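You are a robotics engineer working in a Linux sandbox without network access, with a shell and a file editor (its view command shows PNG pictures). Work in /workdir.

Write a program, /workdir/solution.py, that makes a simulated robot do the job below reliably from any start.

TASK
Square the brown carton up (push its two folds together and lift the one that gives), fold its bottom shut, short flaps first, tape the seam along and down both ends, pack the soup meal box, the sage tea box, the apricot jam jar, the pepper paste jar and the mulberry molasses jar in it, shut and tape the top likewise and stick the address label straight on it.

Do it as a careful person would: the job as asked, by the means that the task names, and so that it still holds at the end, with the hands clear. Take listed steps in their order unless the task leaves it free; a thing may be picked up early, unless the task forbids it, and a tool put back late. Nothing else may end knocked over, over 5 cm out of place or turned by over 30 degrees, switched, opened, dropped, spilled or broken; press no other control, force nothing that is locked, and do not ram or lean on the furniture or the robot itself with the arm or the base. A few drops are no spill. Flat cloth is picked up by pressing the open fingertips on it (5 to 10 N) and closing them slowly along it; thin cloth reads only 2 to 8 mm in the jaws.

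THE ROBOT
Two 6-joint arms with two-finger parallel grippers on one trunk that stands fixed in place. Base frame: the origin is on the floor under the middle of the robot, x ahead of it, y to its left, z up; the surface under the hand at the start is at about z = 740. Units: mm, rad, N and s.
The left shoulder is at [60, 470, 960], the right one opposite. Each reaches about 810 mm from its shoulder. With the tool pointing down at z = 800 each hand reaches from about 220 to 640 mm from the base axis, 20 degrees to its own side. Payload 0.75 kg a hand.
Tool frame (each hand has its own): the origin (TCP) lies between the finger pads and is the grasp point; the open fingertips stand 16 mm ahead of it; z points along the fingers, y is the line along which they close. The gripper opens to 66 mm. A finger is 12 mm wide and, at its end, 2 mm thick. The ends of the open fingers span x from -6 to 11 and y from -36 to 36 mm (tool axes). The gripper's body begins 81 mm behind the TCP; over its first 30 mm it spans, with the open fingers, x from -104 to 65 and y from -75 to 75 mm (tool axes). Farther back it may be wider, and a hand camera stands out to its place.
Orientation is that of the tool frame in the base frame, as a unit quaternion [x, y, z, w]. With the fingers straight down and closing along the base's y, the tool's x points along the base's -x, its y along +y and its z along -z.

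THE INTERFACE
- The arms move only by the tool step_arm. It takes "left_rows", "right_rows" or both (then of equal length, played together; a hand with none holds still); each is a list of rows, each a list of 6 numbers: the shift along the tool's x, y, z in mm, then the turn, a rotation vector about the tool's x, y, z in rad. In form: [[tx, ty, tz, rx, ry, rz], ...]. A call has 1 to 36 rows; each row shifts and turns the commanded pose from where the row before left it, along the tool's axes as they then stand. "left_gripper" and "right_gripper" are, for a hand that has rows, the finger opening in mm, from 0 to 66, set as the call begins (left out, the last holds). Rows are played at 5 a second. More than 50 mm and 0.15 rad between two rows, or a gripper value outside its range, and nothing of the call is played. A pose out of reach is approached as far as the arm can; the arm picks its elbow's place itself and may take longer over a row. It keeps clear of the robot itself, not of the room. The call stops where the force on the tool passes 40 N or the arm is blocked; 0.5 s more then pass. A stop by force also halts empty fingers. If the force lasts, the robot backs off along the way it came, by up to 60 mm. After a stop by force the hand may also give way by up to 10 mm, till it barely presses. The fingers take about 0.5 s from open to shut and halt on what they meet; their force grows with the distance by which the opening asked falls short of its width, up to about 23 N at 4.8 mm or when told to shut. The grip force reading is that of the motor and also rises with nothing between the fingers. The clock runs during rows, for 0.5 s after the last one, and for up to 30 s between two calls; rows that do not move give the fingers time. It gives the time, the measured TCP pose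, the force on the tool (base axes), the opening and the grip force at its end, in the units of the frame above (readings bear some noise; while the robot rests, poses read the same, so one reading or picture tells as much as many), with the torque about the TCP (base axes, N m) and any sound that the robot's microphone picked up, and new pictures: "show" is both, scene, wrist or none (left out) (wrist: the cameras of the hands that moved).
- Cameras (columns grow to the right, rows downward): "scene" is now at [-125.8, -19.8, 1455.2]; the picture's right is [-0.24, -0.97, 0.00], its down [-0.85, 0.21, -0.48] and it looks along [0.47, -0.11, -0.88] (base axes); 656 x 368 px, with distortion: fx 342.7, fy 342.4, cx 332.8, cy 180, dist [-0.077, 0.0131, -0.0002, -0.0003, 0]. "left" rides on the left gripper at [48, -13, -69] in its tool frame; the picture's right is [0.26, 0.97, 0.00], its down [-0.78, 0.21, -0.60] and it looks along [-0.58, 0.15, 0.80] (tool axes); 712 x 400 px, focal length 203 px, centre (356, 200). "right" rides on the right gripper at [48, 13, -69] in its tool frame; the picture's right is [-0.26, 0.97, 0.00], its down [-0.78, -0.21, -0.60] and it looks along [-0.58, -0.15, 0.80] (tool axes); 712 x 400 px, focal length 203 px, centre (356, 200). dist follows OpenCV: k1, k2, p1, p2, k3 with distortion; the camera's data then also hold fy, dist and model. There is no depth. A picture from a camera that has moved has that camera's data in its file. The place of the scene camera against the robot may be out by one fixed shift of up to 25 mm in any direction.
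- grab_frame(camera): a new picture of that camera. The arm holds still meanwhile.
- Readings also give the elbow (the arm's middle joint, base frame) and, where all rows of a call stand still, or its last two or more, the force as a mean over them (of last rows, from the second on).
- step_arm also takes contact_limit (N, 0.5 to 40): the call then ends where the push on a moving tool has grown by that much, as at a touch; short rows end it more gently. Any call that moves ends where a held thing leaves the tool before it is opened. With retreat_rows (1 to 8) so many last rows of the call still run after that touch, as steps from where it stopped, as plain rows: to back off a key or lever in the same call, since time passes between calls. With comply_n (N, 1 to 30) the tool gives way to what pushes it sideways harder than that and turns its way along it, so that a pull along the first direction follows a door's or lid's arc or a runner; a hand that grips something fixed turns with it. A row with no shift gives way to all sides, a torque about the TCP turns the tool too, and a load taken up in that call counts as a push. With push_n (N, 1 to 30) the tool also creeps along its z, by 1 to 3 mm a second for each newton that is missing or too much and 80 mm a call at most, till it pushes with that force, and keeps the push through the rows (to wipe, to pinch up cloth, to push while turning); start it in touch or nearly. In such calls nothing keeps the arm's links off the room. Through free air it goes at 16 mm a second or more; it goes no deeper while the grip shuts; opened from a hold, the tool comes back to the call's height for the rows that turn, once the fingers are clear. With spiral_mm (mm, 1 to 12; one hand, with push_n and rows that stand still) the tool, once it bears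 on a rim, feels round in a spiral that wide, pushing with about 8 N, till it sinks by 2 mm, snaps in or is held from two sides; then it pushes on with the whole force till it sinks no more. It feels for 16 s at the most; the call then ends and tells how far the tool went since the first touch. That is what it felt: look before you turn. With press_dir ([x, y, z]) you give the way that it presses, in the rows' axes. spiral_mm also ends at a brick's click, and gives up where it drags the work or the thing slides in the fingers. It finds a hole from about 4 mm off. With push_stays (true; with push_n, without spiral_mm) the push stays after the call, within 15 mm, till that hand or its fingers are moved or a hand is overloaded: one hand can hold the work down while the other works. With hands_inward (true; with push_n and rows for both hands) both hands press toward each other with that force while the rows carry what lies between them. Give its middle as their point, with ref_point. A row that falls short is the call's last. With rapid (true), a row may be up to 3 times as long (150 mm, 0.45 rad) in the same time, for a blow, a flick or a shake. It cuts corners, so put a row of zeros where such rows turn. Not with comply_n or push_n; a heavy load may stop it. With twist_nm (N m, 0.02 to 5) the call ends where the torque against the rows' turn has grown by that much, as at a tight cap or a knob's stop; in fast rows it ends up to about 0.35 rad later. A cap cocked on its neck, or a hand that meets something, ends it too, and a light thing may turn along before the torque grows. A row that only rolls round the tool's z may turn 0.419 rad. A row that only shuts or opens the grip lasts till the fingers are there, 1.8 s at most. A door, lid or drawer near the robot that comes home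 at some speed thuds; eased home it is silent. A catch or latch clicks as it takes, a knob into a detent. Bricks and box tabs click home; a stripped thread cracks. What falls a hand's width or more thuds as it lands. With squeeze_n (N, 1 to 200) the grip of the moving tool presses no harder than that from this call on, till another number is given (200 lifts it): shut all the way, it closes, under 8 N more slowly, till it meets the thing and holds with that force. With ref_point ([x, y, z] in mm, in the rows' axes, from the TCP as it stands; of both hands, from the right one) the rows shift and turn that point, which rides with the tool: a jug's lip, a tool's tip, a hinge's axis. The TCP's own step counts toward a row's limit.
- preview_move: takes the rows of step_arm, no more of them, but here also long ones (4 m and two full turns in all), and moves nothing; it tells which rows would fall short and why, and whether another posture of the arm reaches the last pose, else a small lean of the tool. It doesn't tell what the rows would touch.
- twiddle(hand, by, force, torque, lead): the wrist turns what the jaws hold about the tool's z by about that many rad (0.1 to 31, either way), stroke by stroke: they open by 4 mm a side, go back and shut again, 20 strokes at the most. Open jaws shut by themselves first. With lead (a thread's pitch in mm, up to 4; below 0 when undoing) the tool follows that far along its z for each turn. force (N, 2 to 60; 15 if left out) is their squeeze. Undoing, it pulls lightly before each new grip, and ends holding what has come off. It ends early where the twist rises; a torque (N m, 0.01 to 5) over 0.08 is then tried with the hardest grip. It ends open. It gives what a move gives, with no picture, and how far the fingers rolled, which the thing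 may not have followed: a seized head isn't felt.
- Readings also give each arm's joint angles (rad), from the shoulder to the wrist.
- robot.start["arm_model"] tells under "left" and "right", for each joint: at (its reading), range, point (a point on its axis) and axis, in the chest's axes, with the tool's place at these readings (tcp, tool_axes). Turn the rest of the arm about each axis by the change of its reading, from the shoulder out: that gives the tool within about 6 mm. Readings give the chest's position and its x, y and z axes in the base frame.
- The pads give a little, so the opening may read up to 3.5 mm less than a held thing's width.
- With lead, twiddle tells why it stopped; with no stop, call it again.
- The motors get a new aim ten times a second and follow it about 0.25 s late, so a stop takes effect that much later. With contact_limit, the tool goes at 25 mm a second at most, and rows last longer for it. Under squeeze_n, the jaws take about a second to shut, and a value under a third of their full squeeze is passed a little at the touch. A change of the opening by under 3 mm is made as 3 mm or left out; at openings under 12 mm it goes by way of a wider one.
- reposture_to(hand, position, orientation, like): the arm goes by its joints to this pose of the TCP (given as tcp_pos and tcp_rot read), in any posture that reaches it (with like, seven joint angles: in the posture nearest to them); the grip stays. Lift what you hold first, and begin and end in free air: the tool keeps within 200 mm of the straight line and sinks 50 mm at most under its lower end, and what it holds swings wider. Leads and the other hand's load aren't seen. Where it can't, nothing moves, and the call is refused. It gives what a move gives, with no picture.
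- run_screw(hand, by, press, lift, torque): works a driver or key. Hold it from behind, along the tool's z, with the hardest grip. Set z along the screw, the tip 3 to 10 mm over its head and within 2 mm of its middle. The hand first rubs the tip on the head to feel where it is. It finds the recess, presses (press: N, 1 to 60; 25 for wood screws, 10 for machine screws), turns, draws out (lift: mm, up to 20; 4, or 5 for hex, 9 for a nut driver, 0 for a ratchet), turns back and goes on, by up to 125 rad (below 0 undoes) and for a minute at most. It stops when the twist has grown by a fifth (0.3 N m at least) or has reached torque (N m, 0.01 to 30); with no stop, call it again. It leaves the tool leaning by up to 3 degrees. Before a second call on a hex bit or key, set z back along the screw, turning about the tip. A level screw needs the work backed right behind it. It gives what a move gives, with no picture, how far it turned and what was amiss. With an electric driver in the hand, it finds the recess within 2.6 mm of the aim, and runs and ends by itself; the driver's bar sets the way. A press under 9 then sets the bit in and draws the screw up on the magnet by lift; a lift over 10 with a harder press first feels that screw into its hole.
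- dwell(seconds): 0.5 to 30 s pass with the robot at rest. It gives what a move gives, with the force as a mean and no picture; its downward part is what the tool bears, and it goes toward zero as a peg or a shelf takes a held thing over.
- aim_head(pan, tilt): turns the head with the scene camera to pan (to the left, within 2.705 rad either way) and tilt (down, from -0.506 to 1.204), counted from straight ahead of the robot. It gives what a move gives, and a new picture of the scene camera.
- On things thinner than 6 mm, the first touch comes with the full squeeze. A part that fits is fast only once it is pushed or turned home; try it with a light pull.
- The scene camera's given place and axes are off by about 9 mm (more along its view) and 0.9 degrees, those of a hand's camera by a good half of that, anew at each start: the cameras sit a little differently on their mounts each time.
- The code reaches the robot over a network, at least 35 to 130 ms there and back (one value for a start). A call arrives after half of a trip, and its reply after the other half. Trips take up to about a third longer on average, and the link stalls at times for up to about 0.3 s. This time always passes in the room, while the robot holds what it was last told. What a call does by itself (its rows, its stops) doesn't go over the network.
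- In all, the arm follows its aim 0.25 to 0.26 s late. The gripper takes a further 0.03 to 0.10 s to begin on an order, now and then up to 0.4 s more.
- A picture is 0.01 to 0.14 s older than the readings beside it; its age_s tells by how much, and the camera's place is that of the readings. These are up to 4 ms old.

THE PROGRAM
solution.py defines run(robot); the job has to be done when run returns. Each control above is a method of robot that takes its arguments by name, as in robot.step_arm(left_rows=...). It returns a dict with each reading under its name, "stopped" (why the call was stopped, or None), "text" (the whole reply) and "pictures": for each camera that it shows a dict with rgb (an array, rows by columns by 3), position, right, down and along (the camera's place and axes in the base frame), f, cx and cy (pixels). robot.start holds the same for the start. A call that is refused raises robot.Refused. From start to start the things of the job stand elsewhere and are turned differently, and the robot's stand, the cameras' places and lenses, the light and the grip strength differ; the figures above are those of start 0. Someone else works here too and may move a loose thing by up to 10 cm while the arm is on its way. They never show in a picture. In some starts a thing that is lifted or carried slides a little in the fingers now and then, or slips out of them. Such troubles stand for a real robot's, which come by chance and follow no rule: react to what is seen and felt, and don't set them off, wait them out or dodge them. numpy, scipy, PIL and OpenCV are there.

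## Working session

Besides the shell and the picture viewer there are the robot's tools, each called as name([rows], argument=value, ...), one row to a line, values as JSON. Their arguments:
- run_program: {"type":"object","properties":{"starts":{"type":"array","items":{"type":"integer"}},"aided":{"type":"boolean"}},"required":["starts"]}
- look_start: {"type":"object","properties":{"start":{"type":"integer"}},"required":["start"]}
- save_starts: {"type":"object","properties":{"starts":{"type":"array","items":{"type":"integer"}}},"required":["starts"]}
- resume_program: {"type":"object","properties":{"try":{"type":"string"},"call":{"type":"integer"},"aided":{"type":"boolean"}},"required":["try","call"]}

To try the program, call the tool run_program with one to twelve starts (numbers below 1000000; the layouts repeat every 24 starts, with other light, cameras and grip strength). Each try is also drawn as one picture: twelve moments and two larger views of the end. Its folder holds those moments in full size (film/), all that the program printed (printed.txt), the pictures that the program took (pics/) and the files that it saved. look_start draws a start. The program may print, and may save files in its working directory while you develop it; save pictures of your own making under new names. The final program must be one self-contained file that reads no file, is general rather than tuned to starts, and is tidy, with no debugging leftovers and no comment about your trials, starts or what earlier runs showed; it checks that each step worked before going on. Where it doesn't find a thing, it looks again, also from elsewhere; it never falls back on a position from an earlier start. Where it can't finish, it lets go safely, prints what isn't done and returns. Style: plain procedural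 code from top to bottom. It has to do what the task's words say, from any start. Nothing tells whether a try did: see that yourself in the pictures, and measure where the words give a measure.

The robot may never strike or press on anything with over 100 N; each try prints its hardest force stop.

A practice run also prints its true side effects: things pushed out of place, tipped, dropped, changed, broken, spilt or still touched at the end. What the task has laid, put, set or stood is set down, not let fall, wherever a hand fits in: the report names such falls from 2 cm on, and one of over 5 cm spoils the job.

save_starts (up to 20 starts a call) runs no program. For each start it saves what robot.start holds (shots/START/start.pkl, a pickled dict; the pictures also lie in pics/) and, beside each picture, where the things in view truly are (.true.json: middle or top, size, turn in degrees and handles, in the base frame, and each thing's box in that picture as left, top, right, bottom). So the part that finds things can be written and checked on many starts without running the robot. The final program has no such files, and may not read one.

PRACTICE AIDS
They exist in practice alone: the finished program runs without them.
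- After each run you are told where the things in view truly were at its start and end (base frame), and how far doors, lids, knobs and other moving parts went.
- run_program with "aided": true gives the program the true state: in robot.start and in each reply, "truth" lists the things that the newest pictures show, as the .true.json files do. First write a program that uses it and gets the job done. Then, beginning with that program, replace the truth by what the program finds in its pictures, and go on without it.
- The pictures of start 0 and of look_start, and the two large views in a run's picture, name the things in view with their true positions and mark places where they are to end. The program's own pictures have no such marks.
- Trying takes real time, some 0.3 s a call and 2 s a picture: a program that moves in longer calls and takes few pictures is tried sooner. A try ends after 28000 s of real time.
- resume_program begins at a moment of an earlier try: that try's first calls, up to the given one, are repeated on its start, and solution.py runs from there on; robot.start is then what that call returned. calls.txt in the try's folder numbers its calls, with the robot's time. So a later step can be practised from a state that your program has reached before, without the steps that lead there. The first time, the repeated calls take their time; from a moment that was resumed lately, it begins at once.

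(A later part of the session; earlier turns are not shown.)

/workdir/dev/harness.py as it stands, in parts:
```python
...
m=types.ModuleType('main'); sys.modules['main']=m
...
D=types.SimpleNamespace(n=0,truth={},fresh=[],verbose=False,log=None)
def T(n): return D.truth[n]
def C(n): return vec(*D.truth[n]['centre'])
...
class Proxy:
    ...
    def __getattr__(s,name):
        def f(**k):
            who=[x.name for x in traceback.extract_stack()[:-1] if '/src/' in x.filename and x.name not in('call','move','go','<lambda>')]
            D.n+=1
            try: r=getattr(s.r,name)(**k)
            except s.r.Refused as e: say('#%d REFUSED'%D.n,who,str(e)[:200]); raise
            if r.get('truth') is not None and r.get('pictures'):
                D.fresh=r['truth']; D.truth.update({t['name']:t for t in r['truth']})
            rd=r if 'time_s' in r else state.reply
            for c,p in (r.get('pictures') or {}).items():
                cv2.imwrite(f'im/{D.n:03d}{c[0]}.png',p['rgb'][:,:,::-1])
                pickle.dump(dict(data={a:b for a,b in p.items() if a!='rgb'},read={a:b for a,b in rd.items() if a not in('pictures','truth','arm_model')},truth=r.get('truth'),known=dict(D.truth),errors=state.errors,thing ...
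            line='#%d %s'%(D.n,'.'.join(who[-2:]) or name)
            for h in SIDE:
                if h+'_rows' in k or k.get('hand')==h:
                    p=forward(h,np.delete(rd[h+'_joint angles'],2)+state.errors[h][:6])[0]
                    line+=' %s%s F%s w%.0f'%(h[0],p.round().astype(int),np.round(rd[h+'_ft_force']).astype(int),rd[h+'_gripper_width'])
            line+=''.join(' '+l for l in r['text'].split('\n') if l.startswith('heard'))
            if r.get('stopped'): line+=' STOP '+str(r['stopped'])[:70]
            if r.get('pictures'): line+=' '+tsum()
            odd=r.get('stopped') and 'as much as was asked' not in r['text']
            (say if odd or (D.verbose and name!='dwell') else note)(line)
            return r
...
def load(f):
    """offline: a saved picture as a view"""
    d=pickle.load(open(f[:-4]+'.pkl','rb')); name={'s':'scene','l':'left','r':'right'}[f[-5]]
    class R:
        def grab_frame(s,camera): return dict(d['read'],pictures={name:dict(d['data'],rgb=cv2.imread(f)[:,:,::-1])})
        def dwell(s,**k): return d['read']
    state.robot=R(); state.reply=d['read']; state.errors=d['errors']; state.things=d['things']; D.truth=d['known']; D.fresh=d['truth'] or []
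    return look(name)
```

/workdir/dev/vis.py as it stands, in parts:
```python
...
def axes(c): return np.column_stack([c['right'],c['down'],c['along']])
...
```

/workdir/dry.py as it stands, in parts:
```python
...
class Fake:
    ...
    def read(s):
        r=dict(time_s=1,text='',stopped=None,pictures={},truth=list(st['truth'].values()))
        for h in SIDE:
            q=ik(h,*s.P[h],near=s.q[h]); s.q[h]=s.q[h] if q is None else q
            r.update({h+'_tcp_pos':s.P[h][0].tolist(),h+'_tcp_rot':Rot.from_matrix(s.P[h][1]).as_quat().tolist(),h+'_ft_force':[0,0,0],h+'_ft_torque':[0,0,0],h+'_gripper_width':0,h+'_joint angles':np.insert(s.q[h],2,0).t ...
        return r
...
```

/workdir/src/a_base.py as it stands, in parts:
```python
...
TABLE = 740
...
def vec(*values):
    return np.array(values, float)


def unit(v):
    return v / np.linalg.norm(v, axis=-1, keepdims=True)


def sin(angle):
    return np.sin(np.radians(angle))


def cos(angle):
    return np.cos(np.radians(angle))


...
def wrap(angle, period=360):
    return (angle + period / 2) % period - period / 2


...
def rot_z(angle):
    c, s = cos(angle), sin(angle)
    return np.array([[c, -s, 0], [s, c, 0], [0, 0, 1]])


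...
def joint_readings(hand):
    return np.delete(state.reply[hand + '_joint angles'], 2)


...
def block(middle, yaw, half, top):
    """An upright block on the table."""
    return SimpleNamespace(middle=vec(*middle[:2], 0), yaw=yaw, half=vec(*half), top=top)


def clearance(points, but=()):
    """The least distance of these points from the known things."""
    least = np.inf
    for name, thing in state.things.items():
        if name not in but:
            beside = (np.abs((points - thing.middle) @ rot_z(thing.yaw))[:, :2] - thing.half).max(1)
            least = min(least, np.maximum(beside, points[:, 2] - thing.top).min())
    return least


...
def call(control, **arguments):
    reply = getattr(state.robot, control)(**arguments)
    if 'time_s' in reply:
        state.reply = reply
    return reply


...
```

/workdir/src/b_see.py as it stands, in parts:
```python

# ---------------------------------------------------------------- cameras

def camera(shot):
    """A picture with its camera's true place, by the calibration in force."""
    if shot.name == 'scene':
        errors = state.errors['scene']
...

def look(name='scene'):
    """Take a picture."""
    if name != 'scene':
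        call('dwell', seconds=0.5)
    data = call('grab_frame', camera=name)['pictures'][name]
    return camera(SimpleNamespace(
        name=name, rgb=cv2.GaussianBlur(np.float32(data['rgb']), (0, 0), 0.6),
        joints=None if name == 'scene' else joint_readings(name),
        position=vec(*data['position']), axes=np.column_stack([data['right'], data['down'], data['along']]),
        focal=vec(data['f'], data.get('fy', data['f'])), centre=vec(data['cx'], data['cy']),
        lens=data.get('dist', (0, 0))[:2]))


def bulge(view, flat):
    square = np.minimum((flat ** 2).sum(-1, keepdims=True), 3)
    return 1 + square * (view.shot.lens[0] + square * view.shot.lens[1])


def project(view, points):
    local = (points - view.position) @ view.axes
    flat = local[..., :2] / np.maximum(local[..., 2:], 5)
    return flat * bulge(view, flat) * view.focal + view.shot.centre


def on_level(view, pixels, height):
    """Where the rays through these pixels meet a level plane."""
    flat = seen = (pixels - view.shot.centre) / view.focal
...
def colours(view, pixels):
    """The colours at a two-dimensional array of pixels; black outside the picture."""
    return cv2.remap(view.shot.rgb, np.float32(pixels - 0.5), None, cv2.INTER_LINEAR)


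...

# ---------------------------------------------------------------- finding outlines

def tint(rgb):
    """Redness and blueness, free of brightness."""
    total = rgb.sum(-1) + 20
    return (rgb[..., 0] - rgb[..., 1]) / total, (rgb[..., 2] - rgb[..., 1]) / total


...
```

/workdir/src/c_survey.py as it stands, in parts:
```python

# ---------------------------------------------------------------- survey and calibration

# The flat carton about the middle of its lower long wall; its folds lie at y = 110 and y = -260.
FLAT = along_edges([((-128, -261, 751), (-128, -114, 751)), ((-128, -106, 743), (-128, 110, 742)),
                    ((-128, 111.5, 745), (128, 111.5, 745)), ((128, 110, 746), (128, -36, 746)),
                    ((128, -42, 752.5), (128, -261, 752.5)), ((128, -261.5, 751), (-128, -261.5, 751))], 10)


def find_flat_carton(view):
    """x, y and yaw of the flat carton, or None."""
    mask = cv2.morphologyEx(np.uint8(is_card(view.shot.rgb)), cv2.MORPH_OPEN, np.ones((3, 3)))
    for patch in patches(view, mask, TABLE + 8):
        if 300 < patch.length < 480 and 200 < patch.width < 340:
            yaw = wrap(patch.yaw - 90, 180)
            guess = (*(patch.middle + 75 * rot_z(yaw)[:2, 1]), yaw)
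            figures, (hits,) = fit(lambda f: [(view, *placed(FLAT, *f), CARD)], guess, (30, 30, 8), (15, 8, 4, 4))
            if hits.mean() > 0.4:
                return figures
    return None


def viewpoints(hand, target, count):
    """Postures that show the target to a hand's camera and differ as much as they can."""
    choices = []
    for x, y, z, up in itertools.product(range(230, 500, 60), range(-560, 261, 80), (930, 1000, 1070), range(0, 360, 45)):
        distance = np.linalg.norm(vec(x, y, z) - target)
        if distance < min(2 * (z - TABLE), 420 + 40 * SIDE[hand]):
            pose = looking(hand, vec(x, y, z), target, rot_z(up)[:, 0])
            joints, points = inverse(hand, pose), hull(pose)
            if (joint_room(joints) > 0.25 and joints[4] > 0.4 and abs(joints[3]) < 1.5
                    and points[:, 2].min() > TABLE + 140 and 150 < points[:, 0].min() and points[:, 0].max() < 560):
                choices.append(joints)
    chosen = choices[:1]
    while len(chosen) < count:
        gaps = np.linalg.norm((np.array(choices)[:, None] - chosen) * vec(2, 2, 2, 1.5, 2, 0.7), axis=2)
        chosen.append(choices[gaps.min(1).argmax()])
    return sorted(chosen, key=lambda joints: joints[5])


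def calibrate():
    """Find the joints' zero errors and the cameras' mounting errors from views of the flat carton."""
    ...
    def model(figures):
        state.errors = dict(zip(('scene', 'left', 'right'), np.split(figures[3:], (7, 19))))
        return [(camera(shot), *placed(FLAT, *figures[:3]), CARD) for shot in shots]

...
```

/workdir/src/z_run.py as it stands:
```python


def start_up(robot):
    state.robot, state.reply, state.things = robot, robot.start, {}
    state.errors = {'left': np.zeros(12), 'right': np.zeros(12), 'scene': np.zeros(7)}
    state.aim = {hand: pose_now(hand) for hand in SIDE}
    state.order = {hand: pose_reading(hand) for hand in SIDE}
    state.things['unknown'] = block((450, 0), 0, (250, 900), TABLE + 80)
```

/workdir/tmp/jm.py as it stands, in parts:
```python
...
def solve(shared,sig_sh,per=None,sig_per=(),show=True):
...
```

View /workdir/tmp/m.png

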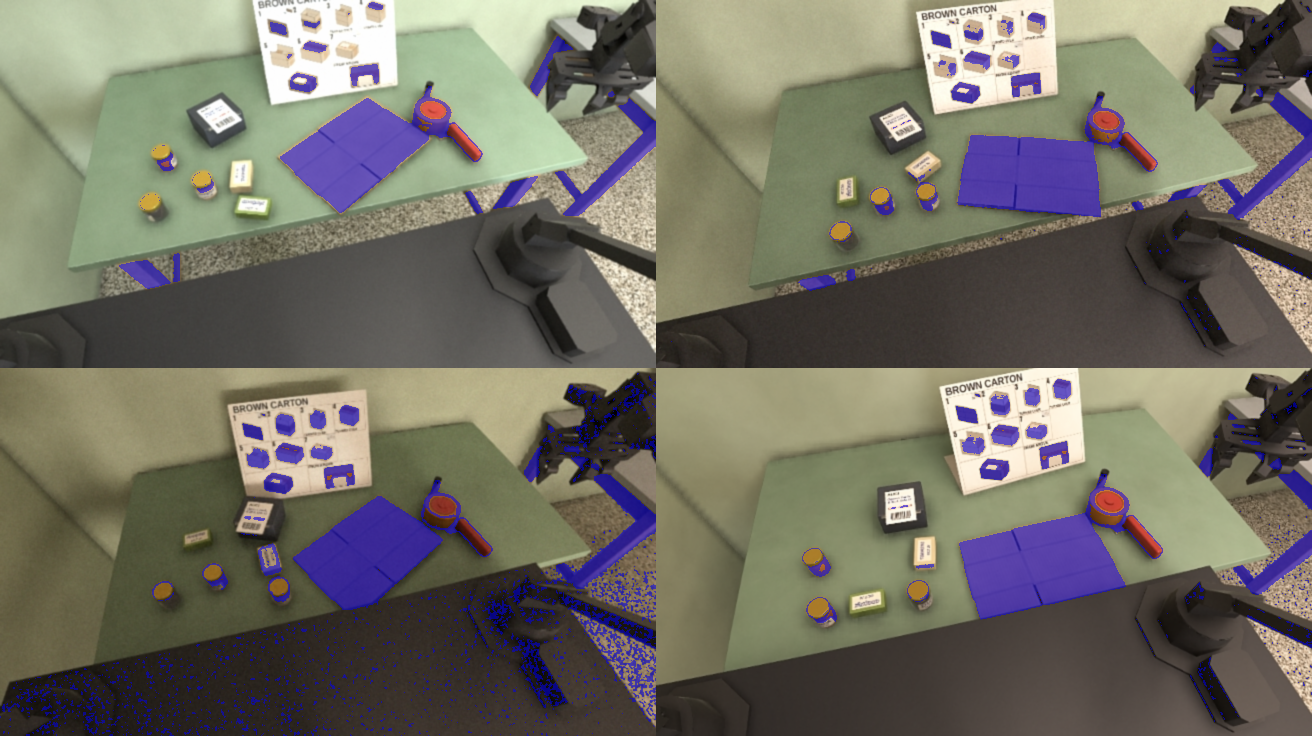

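```bash
cd /workdir; python3 - <<'E'
s=open('src/b_see.py').read()
a=s.index('def look('); b=s.index('def bulge(')
s=s[:a]+'''def look(name='scene'):
    """Take a picture, with its colours brought to a standard light."""
    if name != 'scene':
        call('dwell', seconds=0.5)
    data = call('grab_frame', camera=name)['pictures'][name]
    view = camera(SimpleNamespace(
        name=name, rgb=cv2.GaussianBlur(np.float32(data['rgb']), (0, 0), 0.7),
        joints=None if name == 'scene' else joint_readings(name),
        position=vec(*data['position']), axes=np.column_stack([data['right'], data['down'], data['along']]),
        focal=vec(data['f'], data.get('fy', data['f'])), centre=vec(data['cx'], data['cy']),
        lens=data.get('dist', (0, 0))[:2]))
    if name not in state.gains:
        state.gains[name] = np.float32(TABLE_COLOUR / table_colour(view))
    view.shot.rgb *= state.gains[name]
    return view


def table_colour(view):
    spots = np.stack(np.meshgrid(range(300, 620, 8), range(-650, 330, 8), [TABLE]), -1)[:, :, 0]
    rgb = colours(view, project(view, spots)).reshape(-1, 3)
    rgb = rgb[rgb[:, 1] > 0.55 * np.percentile(rgb[:, 1], 90)]
    green = rgb[:, 1] / (rgb[:, 0] + 1)
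    return np.median(rgb[green > np.percentile(green, 90) - 0.1], axis=0)


'''+s[b:]
s=s.replace("# ---------------------------------------------------------------- cameras\n","# ---------------------------------------------------------------- cameras\n\nTABLE_COLOUR = vec(120, 145, 110)\n\n",1)
open('src/b_see.py','w').write(s)
s=open('src/z_run.py').read().replace("state.robot, state.reply, state.things = robot, robot.start, {}","state.robot, state.reply, state.things, state.gains = robot, robot.start, {}, {}"); open('src/z_run.py','w').write(s)
s=open('dev/harness.py').read()
s=s.replace("errors=state.errors,things=state.things)","errors=state.errors,things=state.things,gains=state.gains)")
s=s.replace("    return look(name)\n","""    if d.get('gains'): state.gains=dict(d['gains'])
    elif getattr(D,'dir',None)!=os.path.dirname(f): state.gains={}
    D.dir=os.path.dirname(f)
    return look(name)
def bgr(v): return np.uint8(np.clip(v.shot.rgb[:,:,::-1],0,255)).copy()
def sheet(ims,cols,scale=1,name='/workdir/tmp/m.png'):
    ims=[cv2.resize(i,None,fx=scale,fy=scale,interpolation=cv2.INTER_AREA if scale<1 else cv2.INTER_CUBIC) for i in ims]
    H,Wd=max(i.shape[0] for i in ims),max(i.shape[1] for i in ims); ims=[np.pad(i,((0,H-i.shape[0]),(0,Wd-i.shape[1]),(0,0))) for i in ims]
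    ims+=[ims[0]*0]*(-len(ims)%cols); cv2.imwrite(name,np.vstack([np.hstack(ims[i:i+cols]) for i in range(0,len(ims),cols)]))
def dots(im,v,P,col=(0,255,255),s=1):
    for u in project(v,np.reshape(P,(-1,3)))*s:
        if 0<=u[0]<im.shape[1] and 0<=u[1]<im.shape[0]: im[int(u[1]),int(u[0])]=col
def pics(run,pat='*'): return sorted(glob.glob('/workdir/runs/%s/im/%s.png'%(run,pat)))
""")
open('dev/harness.py','w').write(s)
E
cat > tmp/t.py <<'E'
import sys; sys.path.insert(0,'/workdir/dev')
from harness import *
ims=[]
for s in (0,1,3,4,7,9,10,11):
    V=[load(f) for f in pics(f'076_start{s}')]; g=dict(state.gains)
    print(s,{k:(v*100).astype(int).tolist() for k,v in g.items()},[int(m.table_colour(v)[1]) for v in V])
    if s in(4,7,9): ims+=[bgr(v)[60:330,176:536] for v in V[-7:-1]]
sheet(ims,6,0.75)
E
python3 tmp/t.py
```

```text
0 {'scene': [85, 101, 106], 'left': [80, 93, 95], 'right': [87, 97, 96]} [144, 138, 145, 144, 144, 137, 130, 122, 128, 145, 150, 135, 142, 152, 153, 150, 138, 126, 114, 135, 114, 132, 129, 136]
1 {'scene': [123, 140, 143], 'left': [92, 104, 103], 'right': [87, 100, 103]} [145, 151, 145, 159, 167, 144, 147, 135, 177, 145, 111, 136, 132, 148, 122, 141, 150, 176, 148, 162, 138, 149, 129, 149]
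3 {'scene': [134, 149, 156], 'left': [105, 123, 132], 'right': [101, 116, 117]} [145, 142, 145, 130, 144, 131, 123, 134, 132, 145, 135, 136, 131, 131, 133, 141, 142, 125, 114, 125, 125, 116, 147, 151]
4 {'scene': [160, 190, 209], 'left': [92, 107, 114], 'right': [98, 110, 115]} [144, 159, 145, 144, 149, 130, 150, 124, 136, 145, 140, 149, 132, 141, 131, 144, 163, 128, 133, 126, 135, 125, 127, 172]
7 {'scene': [107, 119, 126], 'left': [83, 96, 98], 'right': [79, 89, 90]} [144, 147, 145, 138, 123, 124, 147, 152, 138, 145, 127, 134, 136, 157, 138, 135, 147, 141, 145, 154, 144, 148, 128, 138]
9 {'scene': [115, 131, 132], 'left': [91, 109, 107], 'right': [83, 92, 88]} [145, 155, 145, 173, 167, 155, 171, 141, 148, 145, 145, 122, 129, 138, 145, 144, 158, 150, 144, 161, 152, 162, 126, 143]
10 {'scene': [124, 139, 149], 'left': [98, 109, 112], 'right': [96, 111, 122]} [145, 159, 145, 136, 127, 120, 123, 120, 123, 145, 148, 153, 150, 141, 143, 151, 157, 128, 135, 115, 139, 130, 124, 152]
11 {'scene': [80, 93, 93], 'left': [69, 81, 81], 'right': [99, 109, 109]} [144, 137, 145, 137, 134, 144, 134, 135, 142, 144, 161, 165, 160, 155, 154, 173, 138, 121, 138, 126, 130, 130, 147, 161]
```

View /workdir/tmp/m.png

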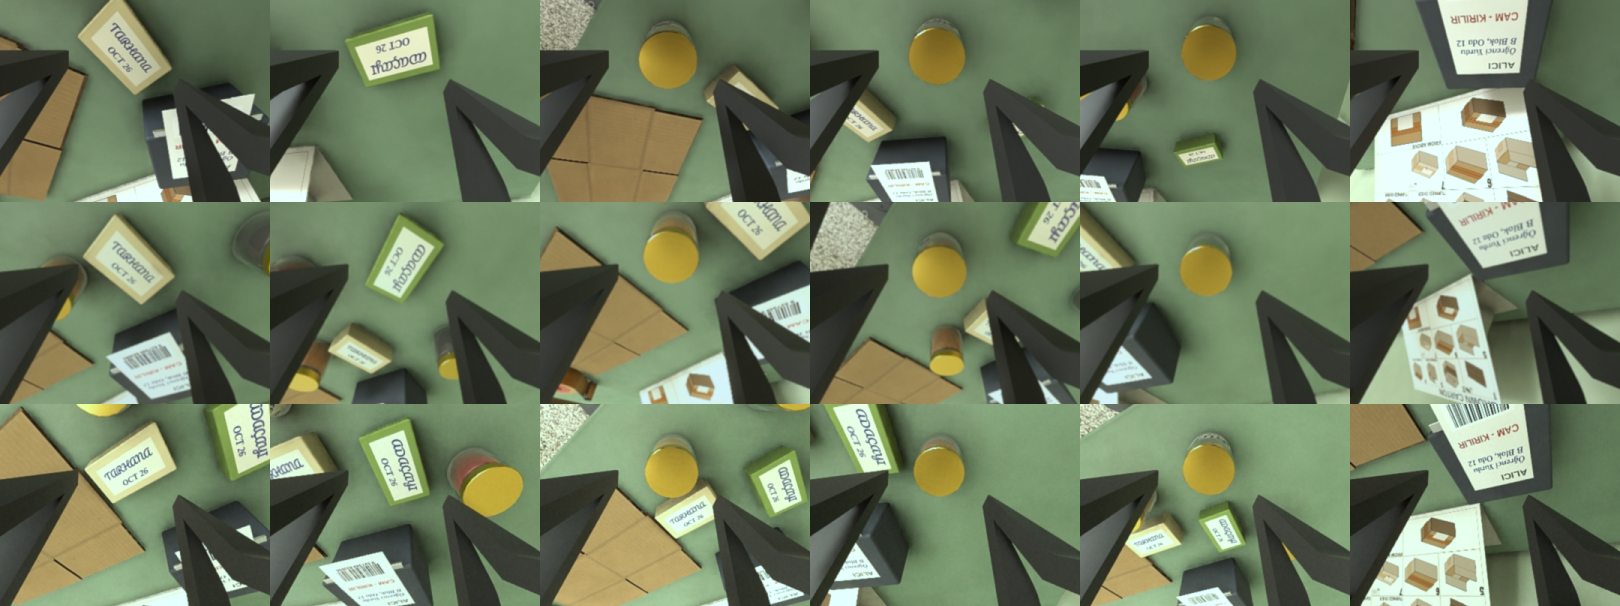

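```bash
cd /workdir; cat > tmp/t.py <<'E'
import sys; sys.path.insert(0,'/workdir/dev')
from harness import *
from collections import defaultdict
st=defaultdict(list)
def add(k,v,P):
    u=project(v,np.array(P,float))[None]; c=colours(v,u)[0]; c=c[c.sum(1)>20]
    if len(c): st[k,v.shot.name=='scene'].append(np.median(c,0))
for s in (0,1,3,4,7,9,10,11):
    F=pics(f'076_start{s}'); V=[load(f) for f in F]; tr=dict(D.truth)
    sc=V[15]; D.truth=pickle.load(open(F[15][:-4]+'.pkl','rb'))['known']
    for i,n in enumerate(('soup meal box','sage tea box','apricot jam jar','pepper paste jar','mulberry molasses jar','address label')):
        for v in (sc,V[16+i]):
            c=C(n); Z=rot_z(T(n)['yaw']); to=unit((v.position-c)*vec(1,1,0))
            if 'jar' in n:
                add('lid',v,[c+vec(x,y,31) for x in(-10,10) for y in(-10,10)])
                if v is sc: add('lidside',v,[c+to*26+vec(0,0,26)]); add(n,v,[c+rot_z(a)@to*25+vec(0,0,12) for a in(-20,0,20)])
            elif 'box' in n:
                add(n+' rim',v,[c+Z@vec(x,y,13.5) for x in(-22,22) for y in(-20,0,20)]); add(n+' top',v,[c+Z@vec(x,y,13.5) for x in(-14,14) for y in(-28,28)])
                if v is sc: add(n+' side',v,[c+to*26-vec(0,0,3)])
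            else: add('label',v,[c+Z@vec(x,y,0) for x in(-32,32) for y in(-20,0,20,40)]); add('feeder',v,[c+Z@vec(x,y,-2) for x in(-50,50) for y in(0,20,40)])
    D.truth=tr; t=T('red tape gun')
    for v in (sc,V[22]):
        add('handle',v,[vec(*t['handles'][0])+vec(x,0,11) for x in(-10,0,10)]); c=C('red tape gun')+rot_z(10)@vec(35,7.5,0)
        add('hub',v,[c+vec(x,y,29) for x in(-15,15) for y in(-15,15)]); add('roll',v,[c+vec(47*cos(a),47*sin(a),25) for a in range(0,360,40)])
    add('rollside',sc,[c+unit((sc.position-c)*vec(1,1,0))*55])
    c=C('brown carton')
    for v in V[:16]: add('card',v,[c+vec(x,y,8) for x in(-40,0,40) for y in(-100,-50,0)])
for (k,s),c in sorted(st.items()):
    c=np.array(c); r,b=tint(c); f=lambda x,k:'%d/%d/%d'%tuple(np.percentile(x,(0,50,100))*k)
    print('%-26s'%(k+(' S' if s else ' W')),'sum',f(c.sum(1),1),'red',f(r,100),'blue',f(b,100))
E
python3 tmp/t.py
```

```text
apricot jam jar W          sum 250/263/345 red -1/2/8 blue -21/-14/-7
card W                     sum 282/348/445 red 4/6/6 blue -13/-12/-11
card S                     sum 340/383/425 red 5/7/7 blue -12/-11/-11
feeder W                   sum 79/268/397 red -3/-2/-1 blue -5/-2/-1
handle W                   sum 110/181/461 red -6/5/33 blue -8/-6/-2
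hub W                      sum 83/359/429 red -6/0/23 blue -12/-7/-2
label W                    sum 91/622/772 red -5/-2/0 blue -4/-2/0
lid W                      sum 70/292/706 red -4/3/7 blue -25/-22/-7
lidside W                  sum 151/218/659 red -2/6/11 blue -27/-10/-2
mulberry molasses jar W    sum 172/408/644 red -3/-1/0 blue -6/-3/0
pepper paste jar W         sum 210/449/688 red -3/3/9 blue -6/-4/-2
roll W                     sum 82/319/448 red -6/0/19 blue -15/-8/-1
rollside W                 sum 86/153/303 red 0/9/16 blue -23/-15/-3
sage tea box rim W         sum 91/330/457 red -8/-5/0 blue -21/-11/-7
sage tea box side W        sum 124/157/190 red -7/-6/-5 blue -15/-15/-15
sage tea box top W         sum 135/463/625 red -7/-3/0 blue -12/-10/-5
soup meal box rim W        sum 95/261/427 red 0/0/0 blue -8/-7/-6
soup meal box rim S        sum 486/573/637 red -1/0/0 blue -8/-8/-7
soup meal box side W       sum 223/230/238 red -5/-2/0 blue -11/-10/-9
soup meal box top W        sum 206/309/412 red 0/0/0 blue -9/-9/-8
soup meal box top S        sum 549/670/722 red -1/0/0 blue -7/-6/-5
```

```bash
cd /workdir; sed -i 's/V\[15\]/V[16]/; s/F\[15\]/F[16]/; s/V\[16+i\]/V[17+i]/; s/V\[22\]/V[23]/' tmp/t.py; python3 tmp/t.py
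```

```text
apricot jam jar S          sum 261/328/371 red 4/10/14 blue -17/-12/-6
card W                     sum 282/348/445 red 4/6/6 blue -13/-12/-11
card S                     sum 340/383/425 red 5/7/7 blue -12/-11/-11
feeder W                   sum 177/196/219 red -3/-2/-2 blue -1/-1/0
feeder S                   sum 210/246/317 red -2/-2/-1 blue -3/-1/-1
handle W                   sum 261/305/331 red 31/32/34 blue -4/-4/-4
handle S                   sum 278/289/357 red 31/31/34 blue -4/-4/-3
hub W                      sum 259/287/320 red 29/30/33 blue -5/-4/-4
hub S                      sum 278/353/395 red 30/31/33 blue -4/-4/-4
label W                    sum 580/660/726 red -4/-2/-1 blue -3/-3/-1
label S                    sum 512/725/826 red -3/-1/-1 blue -2/-2/0
lid W                      sum 229/331/410 red 5/6/7 blue -25/-24/-23
lid S                      sum 290/433/502 red 4/6/7 blue -25/-24/-23
lidside S                  sum 190/279/388 red 0/7/17 blue -23/-18/-6
mulberry molasses jar S    sum 177/215/239 red -2/0/0 blue -8/-6/-2
pepper paste jar S         sum 206/276/401 red 3/11/20 blue -10/-5/-3
roll W                     sum 302/343/388 red 11/12/13 blue -19/-17/-15
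roll S                     sum 334/412/462 red 12/12/14 blue -17/-15/-14
rollside S                 sum 168/210/242 red 14/15/16 blue -24/-21/-21
sage tea box rim W         sum 282/330/383 red -8/-7/-7 blue -21/-20/-18
sage tea box rim S         sum 347/424/486 red -6/-4/-3 blue -14/-12/-7
sage tea box side S        sum 198/308/526 red -7/-7/-3 blue -21/-18/-11
sage tea box top W         sum 534/611/688 red -3/-2/-1 blue -6/-5/-4
sage tea box top S         sum 434/544/615 red -4/-2/-1 blue -11/-8/-6
soup meal box rim W        sum 433/493/649 red 0/0/1 blue -10/-9/-9
soup meal box rim S        sum 486/573/637 red -1/0/0 blue -8/-8/-7
soup meal box side S       sum 366/548/654 red 0/1/2 blue -10/-8/-7
soup meal box top W        sum 519/592/739 red -3/-1/0 blue -7/-5/-3
soup meal box top S        sum 549/670/722 red -1/0/0 blue -7/-6/-5
```

```bash
cd /workdir; python3 - <<'E'
s=open('src/b_see.py').read()
a=s.index('# ---------------------------------------------------------------- finding outlines')
s=s[:a]+'''# ---------------------------------------------------------------- finding things

def paint(red=(-1, 1), blue=(-1, 1), bright=(0, 9999), contrast=(1, 1, 1)):
    """A class of colours, and the blend of channels in which it stands out from the table."""
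    return SimpleNamespace(low=vec(red[0], blue[0], bright[0]), high=vec(red[1], blue[1], bright[1]),
                           contrast=vec(*contrast))


CARD = paint((0.015, 0.10), (-0.175, -0.06), (130, 700), (1, -0.83, 0))
GOLD = paint((0, 0.10), (-0.4, -0.18), contrast=(1, 0, -1.1))
RED = paint((0.21, 1), contrast=(1, -0.83, 0))
TAPE = paint((0.09, 0.2), (-0.4, -0.12), contrast=(1, -0.83, 0))
CREAM = paint((-0.03, 0.025), (-0.125, -0.055), (280, 9999), (1, -0.83, 0))
SAGE = paint((-0.12, -0.02), (-0.4, -0.125), contrast=(0, 0.76, -1))
WHITE = paint((-0.045, 0.02), (-0.075, 0.05), (470, 9999))
PAPER = paint((-0.05, 0.03), (-0.045, 0.05), (430, 9999))
BLACK = paint((-0.05, 0.04), (-0.05, 0.08), (0, 330))


def shows(rgb, colour):
    total = rgb.sum(-1)
    tint = np.stack([(rgb[..., 0] - rgb[..., 1]) / (total + 20), (rgb[..., 2] - rgb[..., 1]) / (total + 20), total], -1)
    return ((tint >= colour.low) & (tint <= colour.high)).all(-1)


def plan(view, height, middle=(450, -130), reach=(300, 680)):
    """The picture as a map of a level plane, 2 mm to a cell: the cells' places and their colours."""
    x, y = (np.arange(m - r, m + r + 1, 2) for m, r in zip(middle, reach))
    places = np.stack(np.meshgrid(x, y, [height], indexing='ij'), -1)[:, :, 0]
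    return places, colours(view, project(view, places))


def best_place(places, worth, size, yaws):
    """Where an oblong covers the most worth and has the least around it: (x, y, yaw) and the score."""
    radius = int(np.hypot(*size) / 4) + 6
    cells = 2.0 * np.stack(np.mgrid[-radius:radius + 1, -radius:radius + 1], -1)
    best = None, -np.inf
    for yaw in yaws:
        outside = (np.abs(cells @ rot_z(yaw)[:2, :2]) - vec(*size) / 2).max(-1)
        core, rim = outside < 0, (outside > 2) & (outside < 10)
        kernel = np.float32(core / core.sum() - 0.5 * rim / rim.sum())
        score = cv2.filter2D(np.float32(worth), -1, kernel, borderType=cv2.BORDER_CONSTANT)
        cell = np.unravel_index(score.argmax(), score.shape)
        if score[cell] > best[1]:
            best = vec(*places[cell][:2], yaw), score[cell]
    return best


def oblong(x, y, z):
    """A level face from the spans of x and y."""
    return np.array([(x[0], y[0], z), (x[1], y[0], z), (x[1], y[1], z), (x[0], y[1], z)], float)


def prism(base, height):
    """The faces of an upright solid over a convex ring of points."""
    up, ring = vec(0, 0, height), np.vstack([base, base[:1]])
    sides = [(a, b, b + up, a + up) for a, b in itertools.pairwise(ring)]
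    return np.array(sides + [ring[[0, k, k + 1, k + 2]] + up for k in range(1, len(base) - 1, 2)])


def circle(radius, z):
    return np.array([(radius * cos(a), radius * sin(a), z) for a in range(0, 360, 20)])


def placed(faces, x, y, yaw=0):
    return faces @ rot_z(yaw).T + vec(x, y, 0)


def outline(view, faces):
    """Points on the outline that these faces have in a picture, as blends of their corners."""
    corners = faces.reshape(-1, 3)
    cover = np.zeros(4 * np.array(view.shot.rgb.shape[:2]), np.uint8)
    for face in project(view, faces):
        cv2.fillConvexPoly(cover, np.int32(np.clip(4 * face, -20000, 20000)), 1)
    blends, ways = [], []
    for a in range(len(corners)):
        b = a + 1 if a % 4 < 3 else a - 3
        count = max(1, int(np.linalg.norm(corners[b] - corners[a]) / 8))
        for part in (np.arange(count) + 0.5) / count:
            blends.append(np.bincount([a, b], [1 - part, part], len(corners)))
            ways.append(corners[b] - corners[a])
    blends = np.array(blends)
    points = blends @ corners
    pixels = project(view, points)
    normals = unit(project(view, points + 0.01 * np.array(ways)) - pixels + 1e-9)[:, ::-1] * vec(1, -1)
    sides = np.float32(4 * (pixels[:, None] + 0.6 * np.stack([normals, -normals], 1)))
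    covered = np.int8(cv2.remap(cover, sides, None, cv2.INTER_NEAREST))
    outward = covered[:, 1] - covered[:, 0]
    keep = (outward != 0) & ((points - view.position) @ view.axes[:, 2] > 30)
    return blends[keep], pixels[keep], (normals * outward[:, None])[keep]


def find_edges(view, faces, colour, reach):
    """Look across an outline for where the thing's colour ends; what the robot hides is left out."""
    blends, pixels, outward = outline(view, faces)
    if not len(pixels):
        return SimpleNamespace(blends=blends, pixels=pixels, outward=outward, in_sight=0)
    steps = np.arange(-reach - 3, reach + 4)
    grid = pixels[:, None] + outward[:, None] * steps[:, None]
    rgb = np.mean([colours(view, grid + k * outward[:, None, ::-1] * vec(1, -1)) for k in (-1, 0, 1)], 0)
    level, inside, hidden = rgb @ colour.contrast, shows(rgb, colour), shows(rgb, BLACK)
    drop = level[:, 2:-4] - level[:, 4:-2]
    within, beyond = inside[:, :-6] | inside[:, 1:-5], ~(inside | hidden)[:, 6:]
    score = drop * within * beyond * (1 - 0.3 * np.abs(steps[3:-3]) / reach)
    rows, best = np.arange(len(pixels)), np.clip(score.argmax(1), 1, 2 * reach - 1)
    before, peak, after = (drop[rows, best + k] for k in (-1, 0, 1))
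    offset = best - reach + np.clip(0.5 * (before - after) / np.minimum(before - 2 * peak + after, -1e-3), -1, 1)
    found = score[rows, best] > 4
    return SimpleNamespace(blends=blends[found], pixels=(pixels + outward * offset[:, None])[found],
                           outward=outward[found], in_sight=(found | ~hidden.any(1)).sum())


def fit(model, guess, spread, reaches):
    """Adjust a model's figures till its outlines lie on the pictures' edges.

    model(figures) gives a list of (view, faces, colour); spread tells how far each figure may be from
    its guess. The result is the figures and the share of the outlines in sight that lies on an edge.
    """
    figures, spread = vec(*guess), vec(*spread)
    for reach in reaches:
        edges = [find_edges(*part, reach) for part in model(figures)]

        def misses(trial):
            return np.concatenate([((project(view, edge.blends @ faces.reshape(-1, 3)) - edge.pixels) * edge.outward).sum(1)
                                   for (view, faces, _), edge in zip(model(trial), edges)])

        for _ in range(2):
            miss = misses(figures)
            slopes = np.array([misses(figures + 1e-3 * step) - miss for step in np.diag(spread)]) * 1e3
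            weighted = slopes / (1 + (4 * miss / reach) ** 2) / max(1, 0.2 * reach) ** 2
            figures = figures - spread * np.linalg.solve(weighted @ slopes.T + np.eye(len(spread)),
                                                         weighted @ miss + (figures - guess) / spread)
    return figures, (np.abs(misses(figures)) < 0.6 * reach).sum() / max(12, sum(edge.in_sight for edge in edges))
'''
open('src/b_see.py','w').write(s)
s=open('src/c_survey.py').read()
b=s.index('def viewpoints(')
s='''

# ---------------------------------------------------------------- survey and calibration

# The flat carton about the middle of its lower long wall; its folds lie at y = 110 and y = -260.
FLAT = np.concatenate([prism(oblong((-127.5, 127.5), (-108, 111), TABLE + 1), 3.5),
                       prism(oblong((-127.5, 127.5), (-261, -42), TABLE + 9.5), 3.5),
                       [oblong((-124, 124), (-42, 111), TABLE + 9) + np.outer((3, 3, -2.5, -2.5), (0, 0, 1))],
                       [oblong((-124, 124), (-261, -108), TABLE + 4) + np.outer((3.5, 3.5, -3, -3), (0, 0, 1))]])
LID = prism(circle(26, TABLE + 50), 11)
GOODS = {'soup meal box': (52, 85, 28), 'sage tea box': (50, 80, 26), 'apricot jam jar': (52, 52, 61),
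         'pepper paste jar': (52, 52, 61), 'mulberry molasses jar': (52, 52, 61)}
JARS = [name for name in GOODS if 'jar' in name]


def find_flat_carton(view):
    """x, y and yaw of the flat carton, or None."""
    places, rgb = plan(view, TABLE + 8)
    (x, y, yaw), score = best_place(places, shows(rgb, CARD), (254, 372), range(-60, 61, 5))
    figures, share = fit(lambda f: [(view, placed(FLAT, *f), CARD)], (x - 75 * sin(yaw), y + 75 * cos(yaw), yaw),
                         (30, 30, 8), (12, 6, 4))
    return figures if score > 0.4 and share > 0.4 else None


def shape_of(name):
    """The faces and the colour by which one of the goods is measured."""
    if name in JARS:
        return LID, GOLD
    width, length, height = GOODS[name]
    return prism(oblong((-width / 2, width / 2), (-length / 2, length / 2), TABLE), height), SAGE if 'tea' in name else CREAM


def find_good(view, name, near=None, but=()):
    """x, y and yaw of a box, or of any jar, that stands on the table clear of the things in but; or None."""
    size = GOODS[name]
    places, rgb = plan(view, TABLE + size[2] - 2, *([] if near is None else [near[:2], (70, 70)]))
    faces, colour = shape_of(name)
    worth = 1.0 * shows(rgb, colour)
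    if name not in JARS:
        other = SAGE if colour is CREAM else GOLD
        worth = np.maximum(worth * (1 if colour is CREAM else 2), 0.6 * shows(rgb, WHITE)) - 2.0 * shows(rgb, other)
    for thing in but:
        worth[beside(places, thing) < 0] = 0
    guess, score = best_place(places, worth, size[:2], [0] if name in JARS else range(-90, 90, 10))
    figures, share = fit(lambda f: [(view, placed(faces, *f), colour)], guess, (10, 10, 0.1 if name in JARS else 10),
                         (4, 3) if view.shot.name == 'scene' else (12, 6, 3))
    return (figures, score, share) if score > 0.3 else None


'''+s[b:]
s=s.replace("(camera(shot), *placed(FLAT, *figures[:3]), CARD)","(camera(shot), placed(FLAT, *figures[:3]), CARD)")
open('src/c_survey.py','w').write(s)
s=open('src/a_base.py').read()
s=s.replace('''def clearance(points, but=()):''','''def beside(points, thing):
    """How far points lie from a block, seen from above."""
    return (np.abs((points - thing.middle) @ rot_z(thing.yaw))[..., :2] - thing.half).max(-1)


def clearance(points, but=()):''').replace('''            beside = (np.abs((points - thing.middle) @ rot_z(thing.yaw))[:, :2] - thing.half).max(1)
            least = min(least, np.maximum(beside, points[:, 2] - thing.top).min())''','''            least = min(least, np.maximum(beside(points, thing), points[:, 2] - thing.top).min())''')
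open('src/a_base.py','w').write(s)
E
cat > tmp/t.py <<'E'
import sys; sys.path.insert(0,'/workdir/dev')
from harness import *
ims=[]
for s in (0,1,2,3,4,6,7,9,10,11):
    F=pics(f'076_start{s}'); V=[load(f) for f in F]; end=dict(D.truth); sc=V[min(16,len(V)-1)]; load(F[min(16,len(V)-1)]); sc=camera(sc.shot)
    t=time.time(); print(s,'flat',(find_flat_carton(sc)-(*C('brown carton')[:2],T('brown carton')['yaw']+90)).round().astype(int),end=' ')
    but=[block(C('address label'),T('address label')['yaw'],(70,90),0),block((700,-200),0,(90,300),0)]
    for i,n in enumerate(GOODS):
        for v in (sc,V[17+i]) if len(V)>17 else (sc,):
            D.truth=end if v is not sc else pickle.load(open(F[min(16,len(V)-1)][:-4]+'.pkl','rb'))['known']
            r=find_good(v,n,C(n) if n in JARS or v is not sc else None,but)
            if r is None: print(None,end=' '); continue
            e=r[0]-(*C(n)[:2],T(n)['yaw']); e[2]=wrap(e[2],180)
            print(('| '+n[:4] if v is sc else 'w'),*e.round().astype(int)[:2 if n in JARS else 3],'(%d,%d)'%(r[1]*10,r[2]*10),end=' ')
    print('%.1fs'%(time.time()-t))
E
python3 tmp/t.py
```

```text
0 flat [1 2 0] | soup 1 6 -1 (5,10) w 1 3 0 (6,9) | sage -22 -2 1 (10,5) w 1 3 0 (9,10) | apri -3 8 (8,9) w 2 3 (8,9) | pepp 2 8 (8,9) w -54 -12 (7,8) | mulb -2 7 (8,10) w 2 3 (8,8) 1.7s
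1 flat [-2  0  0] | soup -3 3 0 (6,10) w -4 1 0 (7,10) | sage -3 5 1 (9,7) w -6 1 0 (9,9) | apri -5 5 (8,9) w -5 1 (8,9) | pepp -2 3 (7,10) w -5 5 (8,5) | mulb -6 4 (7,10) w -5 0 (8,10) 1.6s
2 flat [ 2 -4  0] | soup -235 -860 7 (8,2) | sage 4 -3 3 (10,5) | apri 2 -5 (8,8) | pepp 4 -4 (8,8) | mulb 5 -4 (8,9) 1.5s
3 flat [-1 -1  0] | soup -310 -946 -59 (7,0) w -4 -2 1 (8,8) | sage 0 5 1 (10,9) w -3 -1 0 (9,10) | apri -4 1 (8,9) w -2 -2 (8,9) | pepp -2 3 (8,8) w -3 -2 (8,8) | mulb -4 5 (8,10) w -3 -2 (8,9) 1.6s
4 flat [2 1 0] | soup -21 3 -2 (6,6) w 2 3 -1 (5,10) | sage -36 -2 4 (12,5) w 1 5 -1 (10,10) | apri 1 3 (8,10) w 3 1 (8,9) | pepp 3 6 (8,10) w 3 3 (7,6) | mulb 2 8 (8,10) w 3 3 (7,7) 1.7s
6 flat [3 1 1] | soup -293 -732 55 (7,3) | sage -2 8 2 (10,8) | apri -2 3 (8,9) | pepp -1 5 (8,8) | mulb -4 5 (8,10) 1.5s
7 flat [ 1 -1  0] | soup -2 4 0 (7,10) w 1 -3 0 (6,7) | sage -3 7 3 (10,9) w 2 -2 0 (8,10) | apri -3 3 (8,9) w 1 -1 (8,8) | pepp -4 3 (7,10) w 2 -2 (8,8) | mulb -2 6 (8,10) w 4 -3 (8,9) 1.7s
9 flat [0 3 0] | soup -1 6 1 (7,8) w 0 3 0 (7,9) | sage 0 8 1 (10,8) w 0 3 0 (9,10) | apri -3 6 (8,9) w 1 2 (8,8) | pepp -2 8 (8,8) w 1 2 (8,9) | mulb -3 7 (8,10) w 1 1 (8,9) 1.7s
10 flat [-1  0 -1] | soup -283 -801 -43 (7,2) w -1 -1 0 (7,9) | sage 1 7 3 (11,7) w 0 -2 -1 (9,10) | apri -3 4 (8,8) w -2 0 (8,8) | pepp -3 5 (8,9) w 1 1 (8,8) | mulb -1 6 (8,9) w 3 0 (8,9) 1.7s
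11 flat [0 2 0] | soup 1 6 0 (7,9) w -3 2 0 (7,10) | sage -1 10 1 (10,8) w -2 3 0 (8,10) | apri 2 12 (8,8) w -2 1 (8,8) | pepp -1 10 (8,10) w -1 2 (8,8) | mulb -3 5 (8,10) w -2 3 (8,8) 1.5s
```

```bash
cd /workdir; cat > tmp/t2.py <<'E'
import sys; sys.path.insert(0,'/workdir/dev')
from harness import *
ims=[]
GREEN=paint((-0.1,-0.045),(-0.125,-0.05),(200,700))
for s in (0,2,3,4,9,11):
    F=pics(f'076_start{s}'); V=[load(f) for f in F]; sc=V[min(16,len(V)-1)]; load(F[min(16,len(V)-1)]); sc=camera(sc.shot)
    P,rgb=plan(sc,TABLE,(500,-150),(350,760)); im=np.uint8(np.clip(rgb[...,::-1],0,255)).copy()
    for col,c in((GREEN,(0,110,0)),(PAPER,(255,255,0)),(BLACK,(90,0,0)),(SAGE,(0,255,0)),(CREAM,(255,0,255))): im[shows(rgb,col)]=c
    ims.append(im[::-1,::-1].copy())
sheet(ims,2,0.85)
E
python3 tmp/t2.py
```

```text
(no output)
```

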